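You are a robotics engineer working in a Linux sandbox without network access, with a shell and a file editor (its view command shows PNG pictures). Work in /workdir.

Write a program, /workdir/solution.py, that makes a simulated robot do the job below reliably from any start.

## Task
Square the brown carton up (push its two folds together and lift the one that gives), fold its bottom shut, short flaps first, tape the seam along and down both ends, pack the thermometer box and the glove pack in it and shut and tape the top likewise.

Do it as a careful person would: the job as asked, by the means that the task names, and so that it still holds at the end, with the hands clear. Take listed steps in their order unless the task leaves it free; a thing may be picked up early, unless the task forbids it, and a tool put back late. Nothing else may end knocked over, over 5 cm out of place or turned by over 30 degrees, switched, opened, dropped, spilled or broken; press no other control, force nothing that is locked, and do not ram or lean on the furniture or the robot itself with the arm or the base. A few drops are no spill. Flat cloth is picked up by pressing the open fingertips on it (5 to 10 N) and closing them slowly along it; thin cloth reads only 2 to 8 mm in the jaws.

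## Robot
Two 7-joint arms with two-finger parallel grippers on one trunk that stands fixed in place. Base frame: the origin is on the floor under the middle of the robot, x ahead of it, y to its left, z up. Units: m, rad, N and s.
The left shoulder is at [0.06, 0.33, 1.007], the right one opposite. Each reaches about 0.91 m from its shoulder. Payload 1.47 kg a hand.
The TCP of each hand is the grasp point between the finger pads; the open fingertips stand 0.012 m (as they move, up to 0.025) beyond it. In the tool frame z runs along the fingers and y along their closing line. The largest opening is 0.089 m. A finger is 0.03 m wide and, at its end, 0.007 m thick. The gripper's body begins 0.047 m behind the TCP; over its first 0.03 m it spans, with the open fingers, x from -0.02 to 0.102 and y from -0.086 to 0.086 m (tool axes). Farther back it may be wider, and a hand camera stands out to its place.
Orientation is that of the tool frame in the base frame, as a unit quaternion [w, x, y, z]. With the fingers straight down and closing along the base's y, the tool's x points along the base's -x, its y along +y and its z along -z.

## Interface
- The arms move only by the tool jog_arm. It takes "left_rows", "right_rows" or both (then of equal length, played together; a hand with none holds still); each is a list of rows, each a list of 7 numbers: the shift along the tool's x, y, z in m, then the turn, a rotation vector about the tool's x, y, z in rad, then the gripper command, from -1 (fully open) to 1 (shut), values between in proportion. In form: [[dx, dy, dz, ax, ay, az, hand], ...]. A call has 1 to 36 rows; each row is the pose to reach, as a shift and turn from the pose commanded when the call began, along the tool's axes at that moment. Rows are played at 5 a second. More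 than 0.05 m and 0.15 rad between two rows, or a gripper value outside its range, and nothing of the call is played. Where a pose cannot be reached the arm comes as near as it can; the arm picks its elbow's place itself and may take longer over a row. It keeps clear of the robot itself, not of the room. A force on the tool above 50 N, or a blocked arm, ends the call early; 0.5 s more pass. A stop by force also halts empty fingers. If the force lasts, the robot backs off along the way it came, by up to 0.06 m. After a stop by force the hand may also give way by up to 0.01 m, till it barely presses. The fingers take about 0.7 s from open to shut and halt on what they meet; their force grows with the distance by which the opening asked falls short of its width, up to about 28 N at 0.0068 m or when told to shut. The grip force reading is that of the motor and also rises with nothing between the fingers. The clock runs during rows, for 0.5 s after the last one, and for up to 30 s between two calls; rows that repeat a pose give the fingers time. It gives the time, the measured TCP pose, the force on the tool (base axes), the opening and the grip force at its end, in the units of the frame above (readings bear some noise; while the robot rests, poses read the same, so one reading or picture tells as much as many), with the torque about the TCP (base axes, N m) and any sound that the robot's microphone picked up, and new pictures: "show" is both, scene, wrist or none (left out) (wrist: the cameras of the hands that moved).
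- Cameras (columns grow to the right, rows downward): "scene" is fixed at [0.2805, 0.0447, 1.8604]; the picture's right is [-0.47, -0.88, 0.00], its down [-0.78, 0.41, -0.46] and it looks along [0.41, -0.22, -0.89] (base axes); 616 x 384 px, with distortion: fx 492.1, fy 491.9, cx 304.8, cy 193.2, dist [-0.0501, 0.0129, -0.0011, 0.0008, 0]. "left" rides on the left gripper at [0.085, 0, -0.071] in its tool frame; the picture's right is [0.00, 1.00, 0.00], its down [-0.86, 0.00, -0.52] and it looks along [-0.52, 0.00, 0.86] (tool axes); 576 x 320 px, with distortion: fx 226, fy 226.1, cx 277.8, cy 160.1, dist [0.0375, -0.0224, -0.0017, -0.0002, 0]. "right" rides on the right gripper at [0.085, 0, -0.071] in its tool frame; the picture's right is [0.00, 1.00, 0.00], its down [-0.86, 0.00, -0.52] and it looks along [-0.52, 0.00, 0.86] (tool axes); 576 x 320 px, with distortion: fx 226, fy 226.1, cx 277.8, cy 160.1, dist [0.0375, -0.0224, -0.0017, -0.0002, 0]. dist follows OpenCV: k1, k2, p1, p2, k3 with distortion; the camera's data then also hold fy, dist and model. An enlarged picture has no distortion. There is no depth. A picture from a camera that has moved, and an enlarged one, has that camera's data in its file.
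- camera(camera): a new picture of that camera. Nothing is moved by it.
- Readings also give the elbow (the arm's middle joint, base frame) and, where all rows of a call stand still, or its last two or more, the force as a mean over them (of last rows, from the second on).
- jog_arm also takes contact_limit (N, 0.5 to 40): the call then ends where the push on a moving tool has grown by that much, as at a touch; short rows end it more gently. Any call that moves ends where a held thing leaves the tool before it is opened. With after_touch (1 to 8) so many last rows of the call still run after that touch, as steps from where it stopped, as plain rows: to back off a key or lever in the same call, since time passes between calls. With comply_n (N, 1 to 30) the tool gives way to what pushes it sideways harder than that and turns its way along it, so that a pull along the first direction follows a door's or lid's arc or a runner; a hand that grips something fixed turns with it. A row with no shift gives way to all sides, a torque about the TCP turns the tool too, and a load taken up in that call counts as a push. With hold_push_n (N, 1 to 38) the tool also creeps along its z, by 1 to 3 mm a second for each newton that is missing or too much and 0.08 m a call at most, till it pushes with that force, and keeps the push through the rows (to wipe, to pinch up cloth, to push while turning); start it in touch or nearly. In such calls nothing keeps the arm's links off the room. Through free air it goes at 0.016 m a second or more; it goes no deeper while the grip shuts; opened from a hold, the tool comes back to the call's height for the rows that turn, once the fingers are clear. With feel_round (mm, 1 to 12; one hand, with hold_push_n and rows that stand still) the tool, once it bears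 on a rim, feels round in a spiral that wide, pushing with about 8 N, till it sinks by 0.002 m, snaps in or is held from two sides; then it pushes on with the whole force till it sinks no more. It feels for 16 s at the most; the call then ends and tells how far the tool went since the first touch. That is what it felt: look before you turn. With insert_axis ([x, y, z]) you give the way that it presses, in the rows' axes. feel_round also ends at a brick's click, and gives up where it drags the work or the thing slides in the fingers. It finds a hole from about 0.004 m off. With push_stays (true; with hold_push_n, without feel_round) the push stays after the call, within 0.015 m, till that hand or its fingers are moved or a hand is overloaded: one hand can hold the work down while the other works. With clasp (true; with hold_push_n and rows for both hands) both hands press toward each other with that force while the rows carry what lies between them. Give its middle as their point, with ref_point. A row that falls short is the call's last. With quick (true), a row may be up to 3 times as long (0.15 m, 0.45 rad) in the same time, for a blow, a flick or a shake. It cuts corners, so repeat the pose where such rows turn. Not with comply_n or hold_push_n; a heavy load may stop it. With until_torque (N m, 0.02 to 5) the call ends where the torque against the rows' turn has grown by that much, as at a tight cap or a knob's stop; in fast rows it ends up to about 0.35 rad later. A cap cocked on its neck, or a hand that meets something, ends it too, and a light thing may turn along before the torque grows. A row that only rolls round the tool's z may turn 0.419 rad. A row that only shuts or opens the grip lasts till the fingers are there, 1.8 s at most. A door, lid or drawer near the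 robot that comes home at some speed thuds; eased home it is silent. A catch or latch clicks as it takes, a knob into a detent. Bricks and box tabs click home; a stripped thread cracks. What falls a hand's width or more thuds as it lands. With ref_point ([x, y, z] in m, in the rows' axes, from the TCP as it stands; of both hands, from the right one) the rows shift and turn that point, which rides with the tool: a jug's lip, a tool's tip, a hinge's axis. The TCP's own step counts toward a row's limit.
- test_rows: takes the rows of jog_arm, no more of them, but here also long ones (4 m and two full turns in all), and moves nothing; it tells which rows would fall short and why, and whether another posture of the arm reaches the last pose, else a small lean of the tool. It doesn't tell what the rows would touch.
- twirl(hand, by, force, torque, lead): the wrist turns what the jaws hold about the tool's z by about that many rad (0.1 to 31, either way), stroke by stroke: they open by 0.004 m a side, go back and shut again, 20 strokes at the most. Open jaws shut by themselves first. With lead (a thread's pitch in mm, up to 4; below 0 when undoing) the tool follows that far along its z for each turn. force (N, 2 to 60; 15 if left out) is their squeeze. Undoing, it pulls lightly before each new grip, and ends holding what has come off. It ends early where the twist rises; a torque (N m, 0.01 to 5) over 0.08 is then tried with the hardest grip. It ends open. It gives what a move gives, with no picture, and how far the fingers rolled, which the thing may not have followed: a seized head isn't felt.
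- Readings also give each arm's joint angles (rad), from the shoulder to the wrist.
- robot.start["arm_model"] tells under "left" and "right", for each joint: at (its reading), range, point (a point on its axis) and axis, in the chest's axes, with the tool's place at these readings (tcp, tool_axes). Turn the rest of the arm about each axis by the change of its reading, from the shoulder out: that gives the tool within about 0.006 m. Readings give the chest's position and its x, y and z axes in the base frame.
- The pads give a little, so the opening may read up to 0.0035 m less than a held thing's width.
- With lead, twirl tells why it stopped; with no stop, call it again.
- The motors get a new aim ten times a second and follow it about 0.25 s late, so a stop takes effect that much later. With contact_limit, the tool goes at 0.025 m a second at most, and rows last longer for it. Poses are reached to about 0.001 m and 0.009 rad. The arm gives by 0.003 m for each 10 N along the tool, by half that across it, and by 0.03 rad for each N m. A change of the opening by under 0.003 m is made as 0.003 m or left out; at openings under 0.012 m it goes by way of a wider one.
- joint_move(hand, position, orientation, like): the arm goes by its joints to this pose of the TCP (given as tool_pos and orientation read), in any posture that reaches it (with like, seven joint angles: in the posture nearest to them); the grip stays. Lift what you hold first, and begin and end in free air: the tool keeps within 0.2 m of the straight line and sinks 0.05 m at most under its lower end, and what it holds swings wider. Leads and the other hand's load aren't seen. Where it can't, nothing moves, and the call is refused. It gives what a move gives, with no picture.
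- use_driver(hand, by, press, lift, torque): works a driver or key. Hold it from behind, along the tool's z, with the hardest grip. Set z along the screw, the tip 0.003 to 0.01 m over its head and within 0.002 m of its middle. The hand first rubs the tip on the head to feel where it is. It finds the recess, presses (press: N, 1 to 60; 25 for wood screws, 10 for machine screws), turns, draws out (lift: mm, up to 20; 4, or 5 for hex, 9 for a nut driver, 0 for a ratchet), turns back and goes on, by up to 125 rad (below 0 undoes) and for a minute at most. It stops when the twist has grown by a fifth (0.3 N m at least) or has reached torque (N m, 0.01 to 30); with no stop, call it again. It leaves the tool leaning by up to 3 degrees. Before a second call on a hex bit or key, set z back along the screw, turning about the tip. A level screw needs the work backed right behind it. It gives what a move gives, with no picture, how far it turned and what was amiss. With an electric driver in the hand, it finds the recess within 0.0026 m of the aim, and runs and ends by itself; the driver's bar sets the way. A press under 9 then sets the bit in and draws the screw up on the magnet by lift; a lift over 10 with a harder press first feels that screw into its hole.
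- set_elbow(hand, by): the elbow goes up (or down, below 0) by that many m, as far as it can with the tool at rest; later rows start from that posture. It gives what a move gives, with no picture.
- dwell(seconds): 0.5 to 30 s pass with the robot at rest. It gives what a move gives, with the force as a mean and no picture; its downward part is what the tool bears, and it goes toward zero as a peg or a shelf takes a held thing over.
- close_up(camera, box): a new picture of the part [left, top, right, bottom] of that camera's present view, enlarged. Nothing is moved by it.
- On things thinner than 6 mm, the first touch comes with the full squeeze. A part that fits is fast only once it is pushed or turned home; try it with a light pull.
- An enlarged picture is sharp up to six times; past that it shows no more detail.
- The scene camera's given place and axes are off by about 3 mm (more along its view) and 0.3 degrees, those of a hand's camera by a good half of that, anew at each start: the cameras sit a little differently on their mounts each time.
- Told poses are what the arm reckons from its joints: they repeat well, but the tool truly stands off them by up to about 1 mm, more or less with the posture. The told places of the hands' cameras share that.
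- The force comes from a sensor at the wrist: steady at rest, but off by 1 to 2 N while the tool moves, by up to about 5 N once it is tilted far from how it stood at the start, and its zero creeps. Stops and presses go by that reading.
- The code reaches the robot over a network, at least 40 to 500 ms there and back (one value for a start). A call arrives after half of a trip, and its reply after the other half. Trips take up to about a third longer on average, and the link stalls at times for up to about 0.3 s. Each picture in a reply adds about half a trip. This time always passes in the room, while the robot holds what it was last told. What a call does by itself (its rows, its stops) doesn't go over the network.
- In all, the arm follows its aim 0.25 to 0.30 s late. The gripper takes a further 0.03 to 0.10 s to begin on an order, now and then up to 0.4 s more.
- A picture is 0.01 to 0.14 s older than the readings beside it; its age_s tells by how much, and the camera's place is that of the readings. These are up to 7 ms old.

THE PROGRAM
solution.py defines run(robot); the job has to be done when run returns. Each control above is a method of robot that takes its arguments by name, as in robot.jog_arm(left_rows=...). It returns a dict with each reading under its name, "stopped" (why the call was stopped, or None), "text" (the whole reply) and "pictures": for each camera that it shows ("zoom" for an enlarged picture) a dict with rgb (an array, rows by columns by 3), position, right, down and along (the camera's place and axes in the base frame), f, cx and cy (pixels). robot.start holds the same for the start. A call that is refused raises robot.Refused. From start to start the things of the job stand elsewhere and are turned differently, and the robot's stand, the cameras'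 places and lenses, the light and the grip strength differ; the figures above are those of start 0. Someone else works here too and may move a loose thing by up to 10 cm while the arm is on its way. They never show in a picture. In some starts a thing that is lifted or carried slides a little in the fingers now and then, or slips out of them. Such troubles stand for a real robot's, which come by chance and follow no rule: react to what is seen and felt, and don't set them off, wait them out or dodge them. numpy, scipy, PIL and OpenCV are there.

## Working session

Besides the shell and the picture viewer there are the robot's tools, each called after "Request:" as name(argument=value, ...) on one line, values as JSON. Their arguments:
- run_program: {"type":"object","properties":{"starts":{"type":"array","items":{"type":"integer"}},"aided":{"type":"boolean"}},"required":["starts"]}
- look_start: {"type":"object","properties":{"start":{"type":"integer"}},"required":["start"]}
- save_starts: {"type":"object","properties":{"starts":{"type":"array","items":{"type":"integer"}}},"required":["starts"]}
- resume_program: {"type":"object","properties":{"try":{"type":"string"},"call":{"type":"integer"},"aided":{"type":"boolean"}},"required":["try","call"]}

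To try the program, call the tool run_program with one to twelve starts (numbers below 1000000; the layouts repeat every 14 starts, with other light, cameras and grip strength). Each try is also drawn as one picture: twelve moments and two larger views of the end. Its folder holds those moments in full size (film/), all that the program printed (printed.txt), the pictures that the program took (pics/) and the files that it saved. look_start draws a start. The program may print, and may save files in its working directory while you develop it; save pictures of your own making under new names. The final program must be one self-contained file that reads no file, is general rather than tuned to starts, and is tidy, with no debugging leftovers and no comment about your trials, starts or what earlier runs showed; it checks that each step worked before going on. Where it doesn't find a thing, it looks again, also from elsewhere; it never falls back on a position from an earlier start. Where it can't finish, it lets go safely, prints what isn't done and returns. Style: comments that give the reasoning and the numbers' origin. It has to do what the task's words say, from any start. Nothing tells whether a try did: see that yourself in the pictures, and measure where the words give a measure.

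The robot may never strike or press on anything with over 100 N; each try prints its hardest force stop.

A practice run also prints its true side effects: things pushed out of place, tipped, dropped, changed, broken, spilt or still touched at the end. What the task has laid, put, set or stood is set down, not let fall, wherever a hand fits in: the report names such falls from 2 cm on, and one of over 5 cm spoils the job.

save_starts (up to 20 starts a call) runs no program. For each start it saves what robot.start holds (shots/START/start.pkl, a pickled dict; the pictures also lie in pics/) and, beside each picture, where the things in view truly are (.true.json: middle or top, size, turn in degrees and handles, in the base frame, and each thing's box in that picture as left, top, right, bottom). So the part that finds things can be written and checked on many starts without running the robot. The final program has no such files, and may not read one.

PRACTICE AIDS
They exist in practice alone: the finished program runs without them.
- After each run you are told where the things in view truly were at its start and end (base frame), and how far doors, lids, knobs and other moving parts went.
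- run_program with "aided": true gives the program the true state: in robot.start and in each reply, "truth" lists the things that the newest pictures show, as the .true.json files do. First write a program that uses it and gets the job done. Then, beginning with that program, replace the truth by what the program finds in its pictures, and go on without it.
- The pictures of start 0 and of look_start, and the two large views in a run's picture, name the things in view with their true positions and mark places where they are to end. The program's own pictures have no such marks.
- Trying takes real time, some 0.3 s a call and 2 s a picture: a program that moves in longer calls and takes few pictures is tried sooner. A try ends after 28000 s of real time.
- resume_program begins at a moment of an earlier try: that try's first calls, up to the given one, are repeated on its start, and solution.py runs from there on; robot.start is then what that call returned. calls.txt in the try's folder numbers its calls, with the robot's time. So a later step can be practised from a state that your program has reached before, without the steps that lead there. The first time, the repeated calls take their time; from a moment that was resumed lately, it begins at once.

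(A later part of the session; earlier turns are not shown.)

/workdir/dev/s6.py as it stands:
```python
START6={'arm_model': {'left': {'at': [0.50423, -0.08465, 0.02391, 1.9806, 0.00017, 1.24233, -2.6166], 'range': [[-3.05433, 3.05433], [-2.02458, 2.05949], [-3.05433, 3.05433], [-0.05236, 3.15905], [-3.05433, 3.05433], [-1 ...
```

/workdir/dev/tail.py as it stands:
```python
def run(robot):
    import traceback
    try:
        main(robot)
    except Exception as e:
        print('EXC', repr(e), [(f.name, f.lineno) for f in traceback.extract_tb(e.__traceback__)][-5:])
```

View /workdir/tmp/a.png

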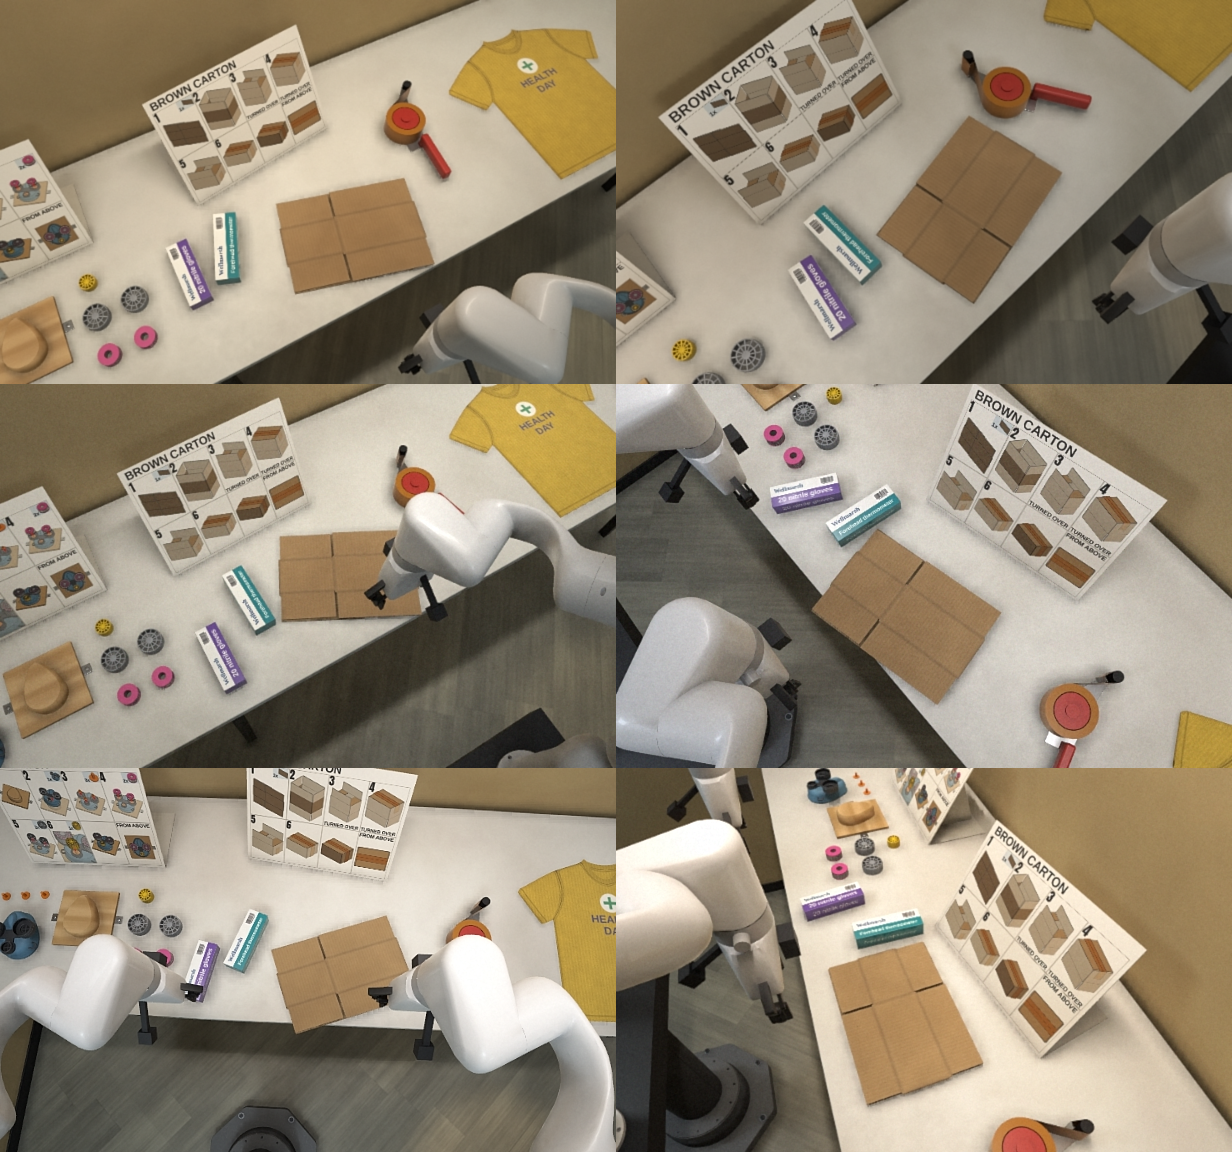

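```bash
cd /workdir/dev; cat e3.py e4.py e7.py e8.py e9.py e10.py e16.py | cut -c1-230
```

```text
def wall(b):
    T = truth(b.last)
    for n in ('left wall','right wall'):
        if n in T: return T[n]['now']
    return 180-T['back wall']['now'] if 'back wall' in T else -1
def main(robot):
    b = Bot(robot); A = {h:Arm(robot.start, h) for h in ('left','right')}
    g = grip_for(0.045); first=True
    lead = np.array([-0.016, 0, 0.023])
    t = truth(robot.start)['brown carton']; C = np.array(t['centre']); C[2] = 0.72
    u = rot(Z, t['yaw']) @ X
    for tl, zl, tr, zr in ((5,0.0035,13,0.0092),(5,0.0035,13,0.0105),(5,0.0045,8,0.008),(-4,0.001,13,0.0095)):
        RL = frame(-Z*np.cos(np.radians(tl)) + u*np.sin(np.radians(tl)), x=-u)
        RR = frame(-Z*np.cos(np.radians(tr)) - u*np.sin(np.radians(tr)), x=u)
        pL = C - 0.105*u - 0.008*u + zl*Z - RL@lead
        pR = C + 0.245*u + 0.008*u + zr*Z - RR@lead
        if first:
            for h, p, R in (('left', pL, RL), ('right', pR, RR)):
                q = best_q(A[h], p + 0.15*Z, R); goq(b, A[h], h, q)
            first=False
        b.move(left=(pL+0.02*Z, RL, g), right=(pR+0.02*Z, RR, g))
        b.move(left=(pL,), right=(pR,))
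        b.move(left=(pL+0.011*u,), right=(pR-0.011*u,), step=0.003, hold=2)
        def rep():
            print(np.round([b.force('left')@u,b.force('left')[2],b.force('right')@u,b.force('right')[2]],1), np.round([1000*((b.pose(h)[0]+b.pose(h)[1]@lead)[2]-0.72) for h in ('left','right')],1), wall(b))
        print('trial',tl,zl,tr,zr); rep()
        b.move(left=(b.cmd['left'][0]+0.003*u+0.006*Z,), right=(b.cmd['right'][0]-0.003*u+0.006*Z,), step=0.002, hold=2); rep()
        for k in range(4):
            b.move(right=(b.cmd['right'][0]-0.004*u,), left=(b.cmd['left'][0]+0.004*u,), step=0.002, hold=2); rep()
            if wall(b)>4: break
        if wall(b)>4: break
        b.move(left=(b.cmd['left'][0]-0.005*Z,), right=(b.cmd['right'][0]-0.005*Z,), step=0.002)
        b.move(left=(pL,), right=(pR,), step=0.005)
    b.pic('right'); b.pic('left'); b.pic('scene')
def wall(b):
    T = truth(b.last)
    for n in ('left wall','right wall'):
        if n in T: return T[n]['now']
    return 180-T['back wall']['now'] if 'back wall' in T else -1
def main(robot):
    b = Bot(robot)
    u = rot(Z, -89) @ X; lead = np.array([-0.016, 0, 0.023])
    def rep(tag):
        print(tag, np.round([b.force('left')@u,b.force('left')[2],b.force('right')@u,b.force('right')[2]],1), np.round([1000*((b.pose(h)[0]+b.pose(h)[1]@lead)[2]-0.72) for h in ('left','right')],1), wall(b), angles(b.last))
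    p0 = b.cmd['right'][0]; l0=b.cmd['left'][0]; a0=4.8; RR=b.cmd['right'][1]; g=b.grip['right']
    arc = lambda k: 0.14*(np.cos(np.radians(k))*u + np.sin(np.radians(k))*Z)
    for a, rel in ((8,0.002),(12,0.004),(20,0.006),(30,0.007),(45,0.007),(60,0.007),(75,0.007),(90,0.007)):
        b.move(right=[(p0+arc(k)-arc(4.8)+rel*u,) for k in np.linspace(a0,a,5)[1:]], left=(l0-rel*u-0.003*Z,), hold=2); rep(a); a0=a
    b.pic('scene'); b.pic('right'); b.pic('left')
    for a in (80,70,60,50,40):
        b.move(right=[(p0+arc(k)-arc(4.8)+(rel+0.004)*u,) for k in np.linspace(a0,a,3)[1:]], hold=2); rep(a); a0=a
    b.take(robot.dwell(seconds=10)); rep('wait')
def main(robot):
    b = Bot(robot); A = {h:Arm(START6, h) for h in ('left','right')}
    u = rot(Z, -89) @ X; v = np.cross(Z, u); w = Z
    b.move(left=(b.cmd['left'][0]-0.004*u,), right=(b.cmd['right'][0]+0.02*u,))
    b.move(left=(b.cmd['left'][0]+0.25*Z,), right=(b.cmd['right'][0]+0.15*Z,))
    b.move(left=(b.cmd['left'][0]-0.2*u,))
    b.take(robot.camera(camera='scene')); T=truth(b.last); print(angles(b.last))
    F=np.array(T['brown carton']['centre']); th=np.radians(180-T['back wall']['now'])
    Bk=F+0.1435*(np.cos(th)*u+np.sin(th)*w); print(Bk, T['back wall'])
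    a=35; z=rot(Z,a)@v; R=frame(z,x=np.cross(Z,z)); p=Bk+0.03*u-(0.0505+0.045)*v
    q=A['right'].ik(p-0.07*z,R,[-0.41,0.51,0.05,2.58,2.16,1.52,1.6])[0]
    goq(b,A['right'],'right',A['right'].ik(p-0.1*z+0.1*Z,R,q)[0])
    b.move(right=[(p-0.07*z,R,grip_for(0.035)),(p,)],step=0.02); b.say('at'); b.pic('right')
    b.move(right=(p,R,1),hold=4); b.say('pinch'); sf(b)
    b.move(right=(p+0.15*Z,),step=0.03,hold=2); b.say('lift'); sf(b); print(b.torque('right'))
    C0=np.column_stack([u,v,w]); 
    s=rot(Z,160)@X; C1=np.column_stack([s,-Z,np.cross(s,-Z)]); Q=C1@C0.T
    W=np.array([0.63,-0.17,0.72+0.1205]); Bk1=W+0.072*C1[:,2]+0.04*s
    p1=Bk1+Q@(p-Bk); R1=Q@R
    b.move(right=(p1+0.05*Z,R1),hold=2); b.say('turned'); print(b.joints('right'))
    b.take(robot.camera(camera='scene')); sf(b)
    b.move(right=(p1-0.02*Z,),contact_limit=3,step=0.004); b.say('down'); print(p1)
    b.take(robot.camera(camera='scene')); 
    for n,t in truth(b.last).items():
        if 'wall' in n or 'flap' in n or 'carton' in n: print(n,t.get('centre'),t.get('axis'),t.get('pivot'),t.get('now'))
def main(robot):
    b = Bot(robot); A = {h:Arm(START6, h) for h in ('left','right')}
    u = rot(Z, -89) @ X; v = np.cross(Z, u); w = Z
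    p,R=b.cmd['right']
    C0=np.column_stack([u,v,w]); off=C0.T@(0.03*u-(0.0505+0.045)*v)
    s=rot(Z,160)@X; C1=np.column_stack([s,-Z,np.cross(s,-Z)]); Q=C1@C0.T; n=C1[:,2]
    W=np.array([0.63,-0.15,0.72+0.1205]); Bk1=W+0.072*n+0.04*s
    p1=Bk1+C1@off; R1=Q@R
    q0=b.joints('right'); q1=best_q(A['right'],p1+0.08*Z,R1); print(q0,q1)
    b.move(right=(p+0.1*Z,)); swing(b,A['right'],'right',p1+0.12*Z,R1,q1); print(b.joints('right'))
    b.move(right=(p1+0.02*Z,R1),hold=2); b.say('turned')
    b.take(robot.camera(camera='scene')); sf(b)
    b.move(right=(p1-0.02*Z,),contact_limit=3,step=0.004); b.say('down'); print(p1)
    b.take(robot.camera(camera='scene')); T=truth(b.last); sf(b)
    # left pinch on the front flap
    F=np.array(T['brown carton']['centre']); 
    RL=frame(-Z*np.cos(0.5)-s*np.sin(0.5),x=-s); pL=F-0.07*s+0.0955*Z
    goq(b,A['left'],'left',best_q(A['left'],pL-0.1*RL[:,2]+0.03*Z,RL))
    b.move(left=[(pL-0.07*RL[:,2],RL,grip_for(0.04)),(pL,)],step=0.02); b.say('lat')
    b.move(left=(pL,RL,1),hold=4); b.say('lpinch'); b.take(robot.camera(camera='scene')); sf(b)
    th0=180-truth(b.last)['back wall']['now']
    arc=lambda a:0.1435*(np.cos(np.radians(a))*s+np.sin(np.radians(a))*n)
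    pr=b.cmd['right'][0]; a0=th0; f0=b.force('right'); l0=b.force('left')
    for a in (70,80,90,100,110,120,110,100,90,80):
        b.move(right=[(pr+(arc(k)-arc(th0))*0.5,) for k in np.linspace(a0,a,3)[1:]],left=[(pL-(arc(k)-arc(th0))*0.5,) for k in np.linspace(a0,a,3)[1:]],hold=3); a0=a
        f=b.force('right')-f0; l=b.force('left')-l0
        print(a,np.round([f@s,f@n,l@s,l@n],1),np.round([b.torque('right')[2],b.torque('left')[2]],2),angles(b.last))
def main(robot):
    b = Bot(robot); A = {h:Arm(START6, h) for h in ('left','right')}
    s=rot(Z,160)@X; n=np.cross(s,-Z)
    p=b.cmd['right'][0]; d=np.array([-0.0,0.04,0])
    b.move(right=[(p+0.01*Z,),(p+0.01*Z+d,),(p+d,)],step=0.02)
    b.take(robot.camera(camera='scene')); T=truth(b.last); sf(b)
    F=np.array(T['brown carton']['centre']); 
    RL=frame(-Z*np.cos(0.7)-s*np.sin(0.7),x=-s); pL=F-0.05*s+0.0955*Z
    print(best_q(A['left'],pL,RL))
    goq(b,A['left'],'left',best_q(A['left'],pL-0.1*RL[:,2]+0.03*Z,RL))
    b.move(left=[(pL-0.07*RL[:,2],RL,grip_for(0.04)),(pL,)],step=0.02); b.say('lat')
    b.move(left=(pL,RL,1),hold=4); b.say('lpinch'); b.take(robot.camera(camera='scene')); sf(b)
    th0=180-truth(b.last)['back wall']['now']
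    arc=lambda a:0.1435*(np.cos(np.radians(a))*s+np.sin(np.radians(a))*n)
    pr=b.cmd['right'][0]; a0=th0; f0=b.force('right'); l0=b.force('left')
    for a in (60,70,80,90,100,110,120,110,100,90,80):
        b.move(right=[(pr+(arc(k)-arc(th0))*0.7,) for k in np.linspace(a0,a,3)[1:]],left=[(pL-(arc(k)-arc(th0))*0.3,) for k in np.linspace(a0,a,3)[1:]],hold=3); a0=a
        f=b.force('right')-f0; l=b.force('left')-l0
        print(a,np.round([f@s,f@n,l@s,l@n],1),np.round([b.torque('right')[2],b.torque('left')[2]],2),angles(b.last))
def main(robot):
    b = Bot(robot); A = {h:Arm(START6, h) for h in ('left','right')}
    s=rot(Z,160)@X; n=np.cross(s,-Z)
    pL,RL=b.cmd['left']
    def rest():
        pL=b.cmd['left'][0]
        b.move(left=(pL+0.004*Z,RL,grip_for(0.07)),hold=4); b.move(right=(b.cmd['right'][0]+0.004*Z,),hold=3); b.take(robot.camera(camera='scene')); sf(b,'rest')
        b.take(robot.dwell(seconds=10)); sf(b,'rest10'); b.move(right=(b.cmd['right'][0]-0.004*Z,),hold=1)
    rest()
    for amax in (135,150):
        T=truth(b.last); F=np.array(T['brown carton']['centre']); pL=F-0.08*s+0.103*Z; pL[2]=0.942
        b.move(left=(pL,RL)); b.move(left=(pL,RL,1),hold=4)
        th0=180-truth(b.last)['back wall']['now']
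        arc=lambda a:0.1435*(np.cos(np.radians(a))*s+np.sin(np.radians(a))*n)
        pr=b.cmd['right'][0]; a0=th0; f0=b.force('right'); l0=b.force('left')
        for a in (90,120,amax,90):
            b.move(right=[(pr+(arc(k)-arc(th0))*0.7,) for k in np.linspace(a0,a,6)[1:]],left=[(pL-(arc(k)-arc(th0))*0.3,) for k in np.linspace(a0,a,6)[1:]],hold=3); a0=a
            f=b.force('right')-f0; l=b.force('left')-l0
            print(a,np.round([f@s,f@n,l@s,l@n],1),angles(b.last))
        b.say()
        rest()
def main(robot):
    b = Bot(robot); A = {h:Arm(START6, h) for h in ('left','right')}
    C0,s,n=cframe(b); C=np.array([0.617,-0.14,C0[2]])
    p,R=about(b.cmd['right'],C0,Z,-5); p=p+C-C0
    b.move(right=[(b.cmd['right'][0]+0.01*Z,),(p+0.01*Z,R),(p+0.001*Z,)],step=0.02)
    b.move(right=(None,None,grip_for(0.03)),hold=2); b.move(right=(b.cmd['right'][0]-0.1*b.cmd['right'][1][:,2]+0.05*Z,))
    C,s,n=cframe(b,-2)
    def rep(tag): print(tag,*[np.round([(b.force(h)-f0[h])@k for k in (s,n,Z)],1) for h in ('left','right')],err(b),angles(b.last))
    Rs={'left':lean(s,30,s),'right':lean(-s,-12,-s)}; E={'left':1,'right':-1}
    def P(h,x,z): return C+E[h]*(0.1068-x)*s+(0.048+z)*Z-Rs[h]@np.array([0,0,0.025]),Rs[h],1
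    way=((-0.04,0.09),(-0.03,0.05),(0.0,0.048),(0.015,0.042),(0.03,0.03),(0.04,0.015),(0.045,0.0),(0.047,-0.015),(0.045,-0.03))
    b.move(right=P('right',0,0.12))
    start_at(b,A,'left',[P('left',-0.06,0.13)]+[P('left',*w) for w in way])
    b.move(**{h:[P(h,*w) for w in way[:2]] for h in E},hold=2); f0={h:b.force(h) for h in E}
    b.move(**{h:[P(h,*w) for w in way[2:]] for h in E},step=0.01,hold=2); rep('in')
    b.move(**{h:P(h,0.04,0.11) for h in E},step=0.02,hold=2); C,s,n=cframe(b,-1); rep('rest')
    RL=lean(s,70,s); hinge=C-0.072*n+0.052*Z; pL=hinge+0.085*s+0.047*Z
    fold=[about((pL,RL),hinge,np.cross(Z,n),be) for be in (0,10,20,30,40,50,60,70)]
    pre=(pL-0.06*RL[:,2]+0.07*Z,RL,grip_for(0.03))
    b.move(left=(b.cmd['left'][0]+0.08*s-0.05*n,)); start_at(b,A,'left',[pre]+fold)
    RR=lean(n,0,n); H=C+0.025*n+(0.048+0.012)*Z
    b.move(right=[(H+0.12*Z,RR,-1),(H+0.035*Z,)],hold=2); f0={h:b.force(h) for h in E}
    b.move(right=(H-0.006*Z,),step=0.01,hold=2); rep('hold')
    b.move(left=[pre,(pL-0.06*RL[:,2],),(pL,)],step=0.02); b.move(left=(None,None,1),hold=4); rep('pinch')
    for w in fold[1:]:
        b.move(left=w,hold=1); rep('f')
    b.pic('scene'); b.pic('right'); b.pic('left')
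```

```bash
mkdir -p /workdir/src; cd /workdir/src; cat > a_core.py <<'EOF'
from typing import NamedTuple

import cv2
import numpy as np
from scipy.spatial.transform import Rotation

X, Y, Z = np.eye(3)
TABLE = 0.72
OPEN, SHUT = 0.0887, 0.0


class Trouble(Exception):
    """A step did not work."""


def unit(v):
    return np.asarray(v, float) / np.linalg.norm(v)


def turn(axis, degrees):
    return Rotation.from_rotvec(unit(axis) * np.radians(degrees)).as_matrix()


def rotvec(R):
    return cv2.Rodrigues(R)[0].ravel()


def heading(degrees):
    return turn(Z, degrees) @ X


def frame(z, x):
    z = unit(z)
    x = unit(x - z * (z @ x))
    return np.column_stack([x, np.cross(z, x), z])


def leaning(toward, degrees, camera):
    a = np.radians(degrees)
    return frame(-Z * np.cos(a) - unit(toward) * np.sin(a), camera)


def corners(xs, ys, zs):
    return np.array([(x, y, z) for x in xs for y in ys for z in zs], float)


class Pose(NamedTuple):
    p: np.ndarray
    R: np.ndarray

    def __add__(self, shift):
        return Pose(self.p + shift, self.R)

    def __sub__(self, shift):
        return Pose(self.p - shift, self.R)

    def back(self, distance):
        return self - distance * self.R[:, 2]

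    def about(self, centre, axis, degrees):
        Q = turn(axis, degrees)
        return Pose(centre + Q @ (self.p - centre), Q @ self.R)

    def toward(self, other, share):
        return Pose(self.p + share * (other.p - self.p),
                    self.R @ cv2.Rodrigues(share * rotvec(self.R.T @ other.R))[0])

    def apart(self, other):
        return np.linalg.norm(other.p - self.p), np.linalg.norm(rotvec(self.R.T @ other.R))

    def carry(self, points):
        return self.p + np.asarray(points) @ self.R.T


def put(point, R, on):
    """The tool pose with axes R that brings the tool's own point `point` to the place `on`."""
    return Pose(on - R @ np.asarray(point, float), R)


def tip(opening):
    """How far the fingertips stand beyond the TCP."""
    return float(np.interp(opening, [0, 0.03, 0.045, 0.06, 0.075, OPEN], [0.0245, 0.0245, 0.023, 0.0208, 0.017, 0.012]))


def hand_parts(opening):
    half, end = opening / 2, tip(opening)
    knuckle = 0.064 + 0.25 * opening
    parts = [corners((-0.037, 0.037), (-0.05, 0.05), (-0.075, -0.155)),
             corners((0.08, 0.115), (-0.02, 0.02), (-0.07, -0.10)),
             corners((-0.057, -0.03), (-0.017, 0.017), (-0.083, -0.118)),
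             corners((-0.04, 0.04), (-0.04, 0.04), (-0.155, -0.29))]
    for side in (-1, 1):
        parts.append(np.array([(x, side * y, z) for x in (-0.016, 0.016) for y, z in (
            (half, end), (half + 0.007, end), (half + 0.034, end - 0.06), (knuckle, -0.065), (0.0, -0.075), (half, -0.03))]))
    return parts


class Chain:
    NATURAL = np.array([0, 0.3, 0, 1.3, 0, 1.0, 0])

    def __init__(self, start, side):
        model = start['arm_model'][side]
        self.chest = Pose(np.array(start['chest position']), np.array(start['chest axes']).T)
        self.at, self.points = np.array(model['at']), np.array(model['point'])
        self.low, self.high = np.array(model['range']).T
        self.axes = np.array([unit(a) for a in model['axis']])
        self.tool = Pose(np.array(model['tcp']), Rotation.from_matrix(np.array(model['tool_axes']).T).as_matrix())

    def forward(self, q):
        shift, R = self.chest
        points, axes = np.empty((7, 3)), np.empty((7, 3))
        for i, angle in enumerate(q - self.at):
            points[i], axes[i] = R @ self.points[i] + shift, R @ self.axes[i]
            R = R @ cv2.Rodrigues(self.axes[i] * angle)[0]
            shift = points[i] - R @ self.points[i]
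        return Pose(R @ self.tool.p + shift, R @ self.tool.R), points, axes

    def solve(self, pose, q, rounds=60):
        low, high = self.low + 0.1, self.high - 0.1
        q = np.clip(q, low, high)
        for _ in range(rounds):
            now, points, axes = self.forward(q)
            miss = np.r_[pose.p - now.p, 0.25 * rotvec(pose.R @ now.R.T)]
            if miss @ miss < 1e-8:
                return q
            J = np.vstack([np.cross(axes, now.p - points).T, 0.25 * axes.T])
            for _ in range(2):
                step = J.T @ np.linalg.solve(J @ J.T + 1e-4 * np.eye(6), miss)
                stuck = ((q <= low) & (step < 0)) | ((q >= high) & (step > 0))
                if not stuck.any():
                    break
                J[:, stuck] = 0
            q = np.clip(q + step * min(1, 0.4 / (np.abs(step).max() + 1e-9)), low, high)
        return None

    def follow(self, q, poses):
        postures, last = [], self.forward(q)[0]
        for pose in poses:
            distance, angle = last.apart(pose)
            count = int(max(distance / 0.05, angle / 0.2)) + 1
            for k in range(1, count + 1):
                new = self.solve(last.toward(pose, k / count), q, 25)
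                if new is None or np.abs(new - q).max() > 0.8:
                    return None
                q = new
            postures.append(q)
            last = pose
        return np.array(postures)

    def posture(self, poses):
        seeds = self.NATURAL + np.random.default_rng(0).normal(size=(20, 7)) * [0.5, 0.3, 0.5, 0.4, 1.2, 0.6, 1.5]
        best, lowest = None, np.inf
        for seed in seeds:
            q = self.solve(poses[0], seed)
            path = None if q is None else self.follow(q, poses)
            if path is not None:
                cost = np.mean(((path - self.NATURAL) * [1, 1, 1, 0.5, 0.5, 0.5, 0.4]) ** 2)
                if cost < lowest:
                    best, lowest = q, cost
        return best


class Hand:
    def __init__(self, rig, side):
        self.rig, self.side = rig, side
        self.chain = Chain(rig.model, side)
        self.aim = self.pose
        self.opening = SHUT if self.read('grasp_force') > 5 else self.width
        self.zero = np.zeros(3)
        self.load = np.zeros((0, 3))
        out = 1 if side == 'left' else -1
        self.home = Pose(np.array([0.36, out * 0.42, 1.08]), frame(-Z, -X))

    def read(self, name):
        return np.array(self.rig.readings[f'{self.side}_{name}'])

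    @property
    def pose(self):
        w, x, y, z = self.read('orientation')
        return Pose(self.read('tool_pos'), Rotation.from_quat([x, y, z, w]).as_matrix())

    @property
    def width(self):
        return float(self.read('grip_width'))

    @property
    def joints(self):
        return self.read('joint angles')

    @property
    def force(self):
        return self.read('wrist_force') - self.zero

    def tare(self):
        self.zero = self.read('wrist_force')

    def move(self, *poses, **options):
        return self.rig.move({self: poses}, **options)

    def jaws(self, opening):
        self.opening = opening
        self.move(self.aim, rest=3)

    def touch(self, goal, force=3.0):
        """Goes slowly toward goal; tells whether it met something on the way."""
        return self.move(goal, step=0.003, contact_limit=force) is not None

    def press(self, way, force, stiffness=1500.0, most=0.03):
        start = self.aim
        for _ in range(6):
            missing = force + self.force @ way
            if abs(missing) < 0.12 * force:
                return
            goal = self.aim + way * np.clip(missing / stiffness, -0.008, 0.008)
            if (goal.p - start.p) @ way > most:
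                break
            self.move(goal, step=0.003, rest=2)
        raise Trouble(f'the {self.side} hand finds nothing firm to press on')

    def clear(self, poses):
        points = np.vstack(hand_parts(self.opening) + [self.load])
        return all(self.rig.free(pose.carry(points)) for pose in poses)

    def go(self, *poses):
        """Travels by the joints to the first pose, in a posture from which the others can be followed."""
        goal = self.chain.posture(poses)
        if goal is None:
            raise Trouble(f'a place is out of the {self.side} hand\'s reach')
        for vias in self.detours(goal):
            stops = [self.joints, *vias, goal]
            way = [self.chain.forward(a + t * (b - a))[0] for a, b in zip(stops, stops[1:]) for t in np.linspace(0.08, 0.92, 12)]
            if self.clear(way):
                try:
                    for q in vias:
                        self.joint_move(self.chain.forward(q)[0], q)
                    return self.joint_move(poses[0], goal)
                except self.rig.robot.Refused as refusal:
                    note('refused', refusal)
        raise Trouble(f'the {self.side} hand has no free way')

    def detours(self, goal):
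        yield []
        here, there = self.chain.forward(self.joints)[0], self.chain.forward(goal)[0]
        for shift in (0.08 * Z, 0.16 * Z - 0.05 * X, 0.2 * Z - 0.15 * X):
            vias = []
            for share in (0.33, 0.67):
                q = self.joints + share * (goal - self.joints)
                vias.append(self.chain.solve(Pose(here.toward(there, share).p + shift, self.chain.forward(q)[0].R), q))
            if all(q is not None for q in vias):
                yield vias
        yield [self.chain.posture([self.home])]

    def joint_move(self, pose, like):
        x, y, z, w = Rotation.from_matrix(pose.R).as_quat().tolist()
        reply = self.rig.take(self.rig.robot.joint_move(hand=self.side, position=pose.p.tolist(),
                                                        orientation=[w, x, y, z], like=like.tolist()))
        self.aim = self.pose if reply['stopped'] else pose
        if reply['stopped']:
            raise Trouble(reply['stopped'])

    def swing(self, *poses, **options):
        """Carries a load straight to the first pose, turning the tool as the joints would."""
        start, goal = self.joints, self.chain.posture(poses)
        if goal is None:
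            raise Trouble(f'a place is out of the {self.side} hand\'s reach')
        way = [Pose(self.aim.toward(poses[0], t).p, self.chain.forward(start + t * (goal - start))[0].R)
               for t in np.linspace(0, 1, 13)[1:-1]]
        return self.move(*way, poses[0], **options)


class Rig:
    def __init__(self, robot):
        self.robot, self.readings = robot, dict(robot.start)
        self.model = robot.start if 'arm_model' in robot.start else START6
        self.sounds = []
        self.in_the_way = None
        self.left, self.right = Hand(self, 'left'), Hand(self, 'right')

    def take(self, reply):
        self.readings.update(reply)
        self.sounds += (reply.get('heard') or '').replace(',', ' ').split()
        return reply

    def free(self, points):
        x, _, z = points.T
        if np.any((x > 0.44) & (z < TABLE + 0.065)) or np.any((x > 0.9) & (z < 1.02)):
            return False
        return self.in_the_way is None or not self.in_the_way.near(points, 0.015)

    def move(self, goals, step=0.04, rest=0, **options):
        """Moves the hands together through their lists of poses."""
        rows = {hand: [] for hand in goals}
        last = {hand: hand.aim for hand in goals}
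        for k in range(max(map(len, goals.values()))):
            ahead = {hand: poses[min(k, len(poses) - 1)] for hand, poses in goals.items()}
            spans = [last[hand].apart(ahead[hand]) for hand in goals]
            count = max(1, *(int(np.ceil(max(d / step, a / min(0.12, 12 * step)))) for d, a in spans))
            for hand in goals:
                rows[hand] += [last[hand].toward(ahead[hand], i / count) for i in range(1, count + 1)]
            last = ahead
        for hand in goals:
            rows[hand] += [last[hand]] * rest
        for first in range(0, count := len(rows[hand]), 36):
            parts = {hand: poses[first:first + 36] for hand, poses in rows.items()}
            reply = self.take(self.robot.jog_arm(**options, **{
                f'{hand.side}_rows': [[*(hand.aim.R.T @ (pose.p - hand.aim.p)).tolist(),
                                       *rotvec(hand.aim.R.T @ pose.R).tolist(),
                                       max(-1.0, 1 - 2 * hand.opening / OPEN)] for pose in poses]
                for hand, poses in parts.items()}))
            short = [key for key in reply if key.startswith(('left hand', 'right hand'))]
            for hand, poses in parts.items():
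                halted = reply['stopped'] or any(key.startswith(hand.side) for key in short)
                hand.aim = hand.pose if halted else poses[-1]
            if short:
                raise Trouble(f'{short[0]}: {reply[short[0]]}')
            if reply['stopped']:
                if 'contact_limit' not in options:
                    note('STOP', reply['stopped'])
                    if 'left the tool' not in reply['stopped']:
                        raise Trouble(reply['stopped'])
                return reply['stopped']
        return None
EOF
cat > b_things.py <<'EOF'


LENGTH, WIDTH, WALL, FLAP, CARD = 0.2135, 0.1435, 0.101, 0.07, 0.0035
BOTTOM_UP, UPRIGHT = 0.1745, 0.106
WORK_PLACE, WORK_HEADING = np.array([0.61, -0.155, TABLE]), 150.0


class Carton(NamedTuple):
    """The standing carton; s runs along the seam toward the left shoulder, n across it to the right."""
    centre: np.ndarray
    yaw: float
    deck: float
    shut: bool = False

    @property
    def s(self):
        return heading(self.yaw)

    @property
    def n(self):
        return heading(self.yaw + 90)

    def at(self, s, n, z):
        return self.centre + s * self.s + n * self.n + (self.deck + z) * Z

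    def near(self, points, margin):
        d = points - self.centre
        return np.any((np.abs(d @ self.s) < LENGTH / 2 + margin) & (np.abs(d @ self.n) < WIDTH / 2 + margin)
                      & (d @ Z < self.deck + margin + (0 if self.shut else FLAP)))


ROLLER = np.array([0.2352, -0.0326, 0.0])
GUN_GRIP = Pose(np.array([0.045, 0.0, 0.005]), frame(np.array([np.sin(np.radians(36)), 0, -np.cos(np.radians(36))]), X))
PACKS = {'thermometer box': (0.17, 0.056, 0.04), 'glove pack': (0.16, 0.054, 0.038)}
EOF
cat > stub.py <<'EOF'


def note(*words):
    print(*[np.round(w, 3) if isinstance(w, (float, np.ndarray)) else w for w in words])


class Eyes:
    def __init__(self, rig):
        self.rig = rig

    def truth(self, cam='scene'):
        self.rig.take(self.rig.robot.camera(camera=cam))
        return self.now()

    def now(self):
        return {t['name'].replace('brown carton ', ''): t for t in self.rig.readings.get('truth') or []}

    def state(self):
        T = self.now(); out = ''
        for n, t in sorted(T.items()):
            if 'now' in t and abs(t['now']) > 1.5 and n not in ('left wall', 'back wall'):
                out += ''.join(w[0] if w not in ('bottom', 'top') else w[0].upper() for w in n.split()[:2]) + '=%.0f ' % t['now']
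        if 'brown carton' in T:
            t = T['brown carton']; out += f"F={t['centre']} {t['yaw']} t{t['tilt']}"
        return out

    def carton(self, deck, shut=False):
        T = self.truth(); t = T['brown carton']; yaw = 60 + (t['yaw'] - 60) % 180
        C = np.array(t['centre']) + WIDTH / 2 * heading(yaw + 90)
        if 'back wall' in T: C = (np.array(t['centre']) + T['back wall']['centre']) / 2
        return Carton(np.array([C[0], C[1], TABLE]), yaw, deck, shut)

    def pack(self, name):
        t = self.truth()[name]
        return Pose(np.array([*t['centre'][:2], TABLE]), turn(Z, (t['yaw'] + 90) % 180 - 90))

    def gun(self):
        t = self.truth().get('red tape gun') or self.truth('right')['red tape gun']
        return Pose(np.array(t['handles'][0]), turn(Z, t['yaw']))
EOF
cat > d_job.py <<'EOF'


class Job:
    def __init__(self, robot):
        self.rig = Rig(robot)
        self.left, self.right = self.rig.left, self.rig.right
        self.eyes = Eyes(self.rig)

    def rep(self, tag, box=None):
        axes = np.eye(3) if box is None else np.array([box.s, box.n, Z])
        print(tag, *[np.round(axes @ h.force, 1) for h in (self.left, self.right)], self.eyes.state())

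    def turn_over(self, box):
        left, right, s, n = self.left, self.right, box.s, box.n
        axis = box.centre + 0.092 * Z
        spindle = put((0, 0, tip(0.02)), frame(-n, s), axis + (WIDTH + CARD) / 2 * n)
        pivot = put((-0.016, 0, tip(SHUT)), frame(0.72 * n - 0.38 * s - 0.58 * Z, -n), axis - (WIDTH + CARD) / 2 * n)
        rise = 0.085 * Z
        rolled = [(spindle + rise).about(axis + rise, n, a) for a in np.linspace(0, ROLL, 7)]
        right.opening, left.opening = 0.02, SHUT
        right.go(spindle + 0.05 * n + 0.08 * Z, spindle, *rolled, rolled[-1] - rise)
        left.go(pivot - 0.04 * n + 0.08 * Z, pivot, pivot + rise)
        self.rig.move({left: [pivot - 0.02 * n], right: [spindle + 0.02 * n]}, rest=2)
        left.tare(), right.tare()
        squeeze = 0.0
        for _ in range(6):
            clasp = (right.force - left.force) @ n / 2
            if clasp > 9:
                break
            squeeze += min(0.004, (11 - clasp) / 2500)
            self.rig.move({left: [pivot + squeeze * n], right: [spindle - squeeze * n]}, step=0.005, rest=2)
            self.rep(f'clasp {squeeze:.4f}', box)
        else:
            raise Trouble('the carton is not between the hands')
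        self.rig.move({left: [left.aim + rise], right: [right.aim + rise]}, step=0.015, rest=1)
        self.rep('up', box)
        for k in (1, 3, 5):
            right.move(*[pose - squeeze * n for pose in rolled[k:k + 2]], rest=1)
            self.rep('roll', box)
        drop = rise + (2 * 0.092 - BOTTOM_UP) * Z
        self.rig.move({left: [left.aim - drop + 0.01 * Z], right: [right.aim - drop + 0.01 * Z]}, step=0.015, rest=1)
        self.rep('low', box)
        self.rig.move({left: [left.aim - 0.011 * Z], right: [right.aim - 0.011 * Z]}, step=0.003, rest=1)
        self.rep('down', box)
        self.rig.move({left: [left.aim - 0.03 * n], right: [right.aim + 0.03 * n]}, step=0.006)
        self.rig.move({left: [left.aim - 0.02 * n + 0.1 * Z], right: [right.aim + 0.03 * n + 0.1 * Z]})
        self.rep('off', box)

    def pack(self, name, box, floor):
        left, s = self.left, box.s
        length, width, height = PACKS[name]
        lies = self.eyes.pack(name)
        along = lies.R[:, 0]
        depth = 0.012
        grip = put((0, 0, tip(width)), leaning(-along, 26, along), lies.p + (height - depth) * Z)
        left.opening = 0.08
        left.go(grip + 0.1 * Z, grip, grip + 0.18 * Z)
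        left.move(grip + 0.04 * Z, grip, step=0.02)
        left.jaws(SHUT)
        note('held', left.width)
        inside = put((0, 0, tip(width)), leaning(s, 26, -s), box.centre - 0.005 * s + (floor + height - depth) * Z)
        above = inside + (UPRIGHT + FLAP + 0.02 - floor) * Z
        left.move(grip + (above.p[2] - grip.p[2]) * Z, step=0.025)
        left.move(above, step=0.025, rest=2)
        left.tare()
        for gap in (0.1, 0.07, 0.05, 0.04, 0.03, 0.022, 0.015) if floor < 0.02 else (0.07, 0.04, 0.02, 0.01, 0.0):
            left.move(inside + gap * Z, step=0.008, rest=2)
            self.rep(f'gap {gap}', box)
            if left.force[2] > 12:
                break
        left.jaws(width + 0.006)
        self.rep('open', box)
        left.move(left.aim + 0.022 * Z, step=0.008)
        left.jaws(0.02)
        left.move(above, step=0.02)
        self.rep('out', box)
        note(self.eyes.truth('left').get(name))
EOF
cat > t1.py <<'EOF'
ROLL=-180
def main(robot):
    j=Job(robot); L,R=j.left,j.right
    old=Pose(np.array([0.035,0,-0.004]),frame(np.array([1,0,-1.]),X)); Rg=turn(Z,21)
    lies=Pose(np.array([0.636,-0.667,0.749]),Rg); down=Pose(lies.carry(old.p),Rg@old.R)
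    R.swing(down+0.2*Z,down); R.move(down+0.03*Z,step=0.02); R.touch(down-0.01*Z); note(R.pose.p-down.p)
    R.jaws(0.05); R.move(R.aim+0.15*Z); note(j.eyes.truth('right').get('red tape gun'))
    box=j.eyes.carton(BOTTOM_UP,True); j.rig.in_the_way=box
    j.turn_over(box)
    box=j.eyes.carton(UPRIGHT); j.rig.in_the_way=box; note(box)
    R.go(R.home)
    j.pack('thermometer box',box,0.007)
    j.pack('glove pack',j.eyes.carton(UPRIGHT),0.047)
EOF
cat > mk.sh <<'EOF'
#!/bin/bash
cd /workdir/src; cat "$@" ../dev/s6.py ../dev/tail.py > /workdir/solution.py; python3 -c "exec(open('/workdir/solution.py').read())"
EOF
chmod +x mk.sh; ./mk.sh a_core.py b_things.py stub.py d_job.py t1.py; cat > ../tmp/t5.py <<'EOF'
exec(open('/workdir/solution.py').read())
import time
ch={h:Chain(START6,h) for h in ('left','right')}
for c,yaw in (((.598,-.132),161),((.61,-.155),150)):
  box=Carton(np.array([*c,TABLE]),yaw,BOTTOM_UP); s,n=box.s,box.n
  axis = box.centre + 0.092 * Z; rise=.085*Z
  for sx in (1,-1):
    for ROLL in (180,-180):
        spindle = put((0, 0, tip(0.02)), frame(-n, sx*s), axis + (WIDTH + CARD) / 2 * n)
        rolled = [(spindle + rise).about(axis + rise, n, a) for a in np.linspace(0, ROLL, 7)]
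        t=time.time(); q=ch['right'].posture([spindle + 0.05 * n + 0.08 * Z, spindle, *rolled, rolled[-1] - rise])
        print(yaw,sx,ROLL,'cam mid z',round(rolled[3].R[2,0]),None if q is None else np.round(q,2),round(time.time()-t,2))
  pivot = put((-0.016, 0, tip(SHUT)), frame(0.72 * n - 0.38 * s - 0.58 * Z, -n), axis - (WIDTH + CARD) / 2 * n)
  P=pivot.carry(np.vstack(hand_parts(0)))
  print(np.round(ch['left'].posture([pivot - 0.04 * n + 0.08 * Z, pivot, pivot + rise]),2), P[:,2].min(), np.sort((P-axis)@n)[-12:].round(3))
  inside = put((0, 0, tip(.056)), leaning(s, 26, -s), box.centre - 0.005 * s + 0.035 * Z)
  print(ch['left'].posture([inside+.19*Z,inside]))
for p,yaw in (((.79,-.027),3),((.79,.02),9),((.76,0),-21),((.6,.13),18)):
  a=heading(yaw); g=put((0,0,.021),leaning(-a,26,a),np.array([*p,.748])); print(p,ch['left'].posture([g+.1*Z,g,g+.19*Z]))
EOF
python3 ../tmp/t5.py; tail -3 ../runs/038_start6/calls.txt
```

```text
161 1 180 cam mid z -1 [-0.47  0.53  0.07  2.16  1.48  1.58  2.03] 0.26
161 1 -180 cam mid z 1 [-0.69  1.08  0.35  1.73 -1.86 -1.36 -1.15] 0.25
161 -1 180 cam mid z 1 [-0.58  1.05  0.21  1.74 -1.77 -1.45  1.96] 0.41
161 -1 -180 cam mid z -1 [-0.3   0.53 -0.12  2.16  1.53  1.65 -1.12] 0.28
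[0.12 0.56 0.24 1.73 1.18 0.77 0.42] 0.7769448213220638 [-0.117 -0.117 -0.113 -0.113 -0.096 -0.096 -0.096 -0.096 -0.074 -0.074
 -0.074 -0.074]
[ 0.60565924  0.53868057  0.19126237  1.47143785 -0.40884897  0.75722267
  0.66355766]
150 1 180 cam mid z -1 [-0.49  0.42  0.06  2.35  1.64  1.52  1.94] 0.28
150 1 -180 cam mid z 1 [-0.68  0.95  0.24  2.03 -1.62 -1.38 -1.39] 0.35
150 -1 180 cam mid z 1 [-0.53  0.93  0.09  2.03 -1.54 -1.49  1.75] 0.44
150 -1 -180 cam mid z -1 [-0.26  0.42 -0.18  2.36  1.69  1.6  -1.2 ] 0.34
[0.2  0.81 0.16 1.33 1.01 1.01 0.52] 0.7769448213220638 [-0.117 -0.117 -0.113 -0.113 -0.096 -0.096 -0.096 -0.096 -0.074 -0.074
 -0.073 -0.073]
[ 0.61146401  0.61076141  0.18288999  1.36989385 -0.29558843  0.74147104
  0.39056506]
(0.79, -0.027) None
(0.79, 0.02) [ 0.47917503  1.02413332 -0.02564557  0.91029692 -0.31743224  0.85759725
  0.79362475]
(0.76, 0) [ 0.33706027  0.85190381  0.16187358  1.25351212 -0.25553509  0.60071038
  0.22882301]
(0.6, 0.13) [ 0.341773    0.28295312  0.08290901  2.09741339 -0.6908666   0.51673871
  1.29814446]
184 404.9 s jog_arm
185 410.4 s joint_move
186 410.7 s camera
```

```bash
cd /workdir/src; sed -i 's/^ROLL=-180/ROLL=180/' t1.py; ./mk.sh a_core.py b_things.py stub.py d_job.py t1.py
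```

```text
(no output)
```

Request:
resume_program(try="038_start6", call=185, aided=true)

```text
start 6: the program ran to its end; ended at 549 s after 64 calls; force stops 0; side effects: pc gloves is still touched; thermometer box was let fall 3 cm into its place; picture: runs/039_start6/film.png
truly, at the start (base frame, m): brown carton middle [0.618, -0.161, 0.722], turned -89.0 degrees; thermometer box middle [0.674, 0.044, 0.74], turned -2.0 degrees; brown carton inside top [0.574, -0.162, 0.793], turned -89.0 degrees; glove pack middle [0.681, 0.152, 0.739], turned 1.0 degrees; brown carton back bottom flap middle [0.535, -0.302, 0.731], turned to 0.0 degrees (shut 90.0, open 0.0); brown carton front bottom flap middle [0.532, -0.163, 0.722], turned to 0.0 degrees (shut 90.0, open 0.0); brown carton left bottom flap middle [0.535, -0.127, 0.728], turned to 0.0 degrees (shut 90.0, open 0.0); pleated filter middle [0.65, 0.25, 0.731], turned 180.0 degrees; brown carton back wall middle [0.621, -0.301, 0.731], turned to 178.0 degrees (shut 90.0, open 0.0); brown carton left wall middle [0.617, -0.126, 0.728], turned to 2.0 degrees (shut 90.0, open 0.0); pleated filter middle [0.65, 0.335, 0.731], turned 180.0 degrees; filter cover middle [0.745, 0.243, 0.732], turned 180.0 degrees; brown carton left top flap middle [0.7, -0.124, 0.728], turned to 0.0 degrees (shut 90.0, open 0.0)
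truly, at the end (base frame, m): brown carton middle [0.611, -0.057, 0.772], turned -19.0 degrees; thermometer box middle [0.588, -0.125, 0.747], turned -20.0 degrees; glove pack middle [0.599, -0.129, 0.929], turned -19.0 degrees; brown carton front top flap middle [0.611, -0.057, 0.859], turned to -1.1 degrees (shut 90.0, open 0.0); brown carton back top flap middle [0.558, -0.191, 0.859], turned to -1.1 degrees (shut 90.0, open 0.0); brown carton right top flap middle [0.686, -0.159, 0.855], turned to 0.1 degrees (shut 90.0, open 0.0); brown carton left top flap middle [0.483, -0.089, 0.855], turned to -1.4 degrees (shut 90.0, open 0.0); brown carton back wall middle [0.558, -0.191, 0.773], turned to 87.5 degrees (shut 90.0, open 0.0); brown carton right wall middle [0.685, -0.159, 0.772], turned to 92.5 degrees (shut 90.0, open 0.0); brown carton left wall middle [0.484, -0.089, 0.772], turned to 92.5 degrees (shut 90.0, open 0.0); brown carton front bottom flap middle [0.599, -0.091, 0.722], turned to 90.1 degrees (shut 90.0, open 0.0); brown carton right bottom flap middle [0.652, -0.146, 0.726], turned to 89.8 degrees (shut 90.0, open 0.0); pleated filter middle [0.65, 0.25, 0.731], turned 180.0 degrees
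truly, parts that move: brown carton back bottom flap turns from 90 (shut) to 0 (open) degrees: 0 at the start, 0 to 90.2 on the way, 89.9 at the end; brown carton front bottom flap turns from 90 (shut) to 0 (open) degrees: 0 at the start, 0 to 90.3 on the way, 90.1 at the end; brown carton left bottom flap turns from 90 (shut) to 0 (open) degrees: 0 at the start, 0 to 90 on the way, 89.8 at the end; brown carton back wall turns from 90 (shut) to 0 (open) degrees: 178 at the start, 87.4 to 178 on the way, 87.5 at the end; brown carton left wall turns from 90 (shut) to 0 (open) degrees: 2 at the start, 2 to 92.5 on the way, 92.5 at the end; brown carton left top flap turns from 90 (shut) to 0 (open) degrees: 0 at the start, -1.6 to 0 on the way, -1.4 at the end; brown carton right bottom flap turns from 90 (shut) to 0 (open) degrees: 90 at the start, 89.8 to 90 on the way, 89.8 at the end; brown carton right wall turns from 90 (shut) to 0 (open) degrees: 92.5 at the start, 92.5 to 92.5 on the way, 92.5 at the end
-0.5] bB=90 fB=90 lB=90 rB=90 rw=92 F=[0.629, -0.064, 0.865] -19.0 t90
low [ 0.1 -9.4 -0.7] [ 0.1  9.3 -0.3] bB=90 fB=90 lB=90 rB=90 rw=92 F=[0.629, -0.065, 0.782] -19.0 t90
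down [  1.4 -10.    2.4] [ 1.4 10.7  3.2] bB=90 fB=90 lB=90 rB=90 rw=92 F=[0.629, -0.065, 0.772] -19.0 t90
off [-0.2 -0.1  0. ] [-0.1  0.3  0. ] bB=90 fB=90 lB=90 rB=90 rw=92 F=[0.627, -0.065, 0.772] -20.0 t90
Carton(centre=array([ 0.6   , -0.1315,  0.72  ]), yaw=160.0, deck=0.106, shut=False)
held 0.055
gap 0.1 [0.  0.2 0.3] [-0.3 -3.   1.5] bB=90 fB=90 lB=90 rB=90 rw=92 F=[0.627, -0.065, 0.772] -20.0 t90
gap 0.07 [ 0.8  0.2 10.6] [-0.3 -3.1  1.5] bB=90 bT=-2 fB=90 fT=-2 lB=90 rB=90 rw=92 F=[0.627, -0.065, 0.772] -20.0 t90
gap 0.05 [-0.   0.6  4.9] [-0.  -2.9  1.7] bB=90 bT=-5 fB=90 fT=-7 lB=90 rB=90 rw=92 F=[0.629, -0.066, 0.772] -19.0 t90
gap 0.04 [0.4 0.7 6.8] [ 0.1 -2.8  1.7] bB=90 bT=-6 fB=90 fT=-8 lB=90 rB=90 rw=92 F=[0.629, -0.066, 0.772] -20.0 t90
gap 0.03 [ 0.9  0.1 10.5] [ 0.1 -2.8  1.6] bB=90 bT=-8 fB=90 fT=-8 lB=90 rB=90 rw=92 F=[0.629, -0.066, 0.772] -20.0 t90
gap 0.022 [ 1.3  0.2 13.5] [-0.  -2.9  1.6] bB=90 bT=-10 fB=90 fT=-10 lB=90 rB=90 rw=92 F=[0.629, -0.066, 0.772] -20.0 t90
open [ 0.3  0.3 -0.4] [-0.1 -2.8  1.6] bB=90 bT=-13 fB=90 fT=-13 lB=90 rB=90 rw=92 F=[0.628, -0.065, 0.773] -20.0 t90
out [0.3 0.4 1.6] [-0.  -2.6  1.7] bB=90 fB=90 lB=90 rB=90 rw=92 F=[0.626, -0.063, 0.772] -19.0 t90
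{'name': 'thermometer box', 'centre': [0.603, -0.131, 0.747], 'size': [0.17, 0.056, 0.04], 'yaw': -20.0, 'tilt': 0, 'foot_top_z': [0.727, 0.767]}
held 0.053
gap 0.07 [-0.1 -0.3  0.1] [-0.4 -2.7  1.5] bB=90 fB=90 lB=90 rB=90 rw=92 F=[0.626, -0.063, 0.772] -19.0 t90
gap 0.04 [-0.4 -0.4  3.5] [-0.6 -2.8  1.4] bB=90 fB=90 fT=-2 lB=90 rB=90 rw=92 F=[0.626, -0.063, 0.772] -19.0 t90
gap 0.02 [ 0.9 -0.1  1. ] [-0.7 -2.6  1.5] bB=90 bT=-4 fB=90 fT=-5 lB=90 rB=90 rw=92 F=[0.627, -0.063, 0.772] -19.0 t90
gap 0.01 [-0.3  0.6  4. ] [-0.9 -2.6  1.5] bB=90 bT=-5 fB=90 fT=-6 lB=90 rB=90 rw=92 F=[0.627, -0.063, 0.772] -19.0 t90
gap 0.0 [0.9 0.1 6. ] [-0.8 -2.7  1.5] bB=90 bT=-6 fB=90 fT=-7 lB=90 rB=90 rw=92 F=[0.627, -0.063, 0.772] -19.0 t90
open [-0.1 -0.  -1.9] [-0.7 -2.6  1.5] bB=90 bT=-10 fB=90 fT=-10 lB=90 rB=90 rw=92 F=[0.625, -0.062, 0.773] -19.0 t90
out [ 0.  -0.1 -0.1] [-0.7 -2.7  1.4] bB=90 fB=90 lB=90 rB=90 rw=92 F=[0.611, -0.057, 0.772] -19.0 t90
{'name': 'glove pack', 'centre': [0.599, -0.129, 0.929], 'size': [0.16, 0.054, 0.038], 'yaw': -19.0, 'tilt': 3, 'foot_top_z': [0.905, 0.952]}
```

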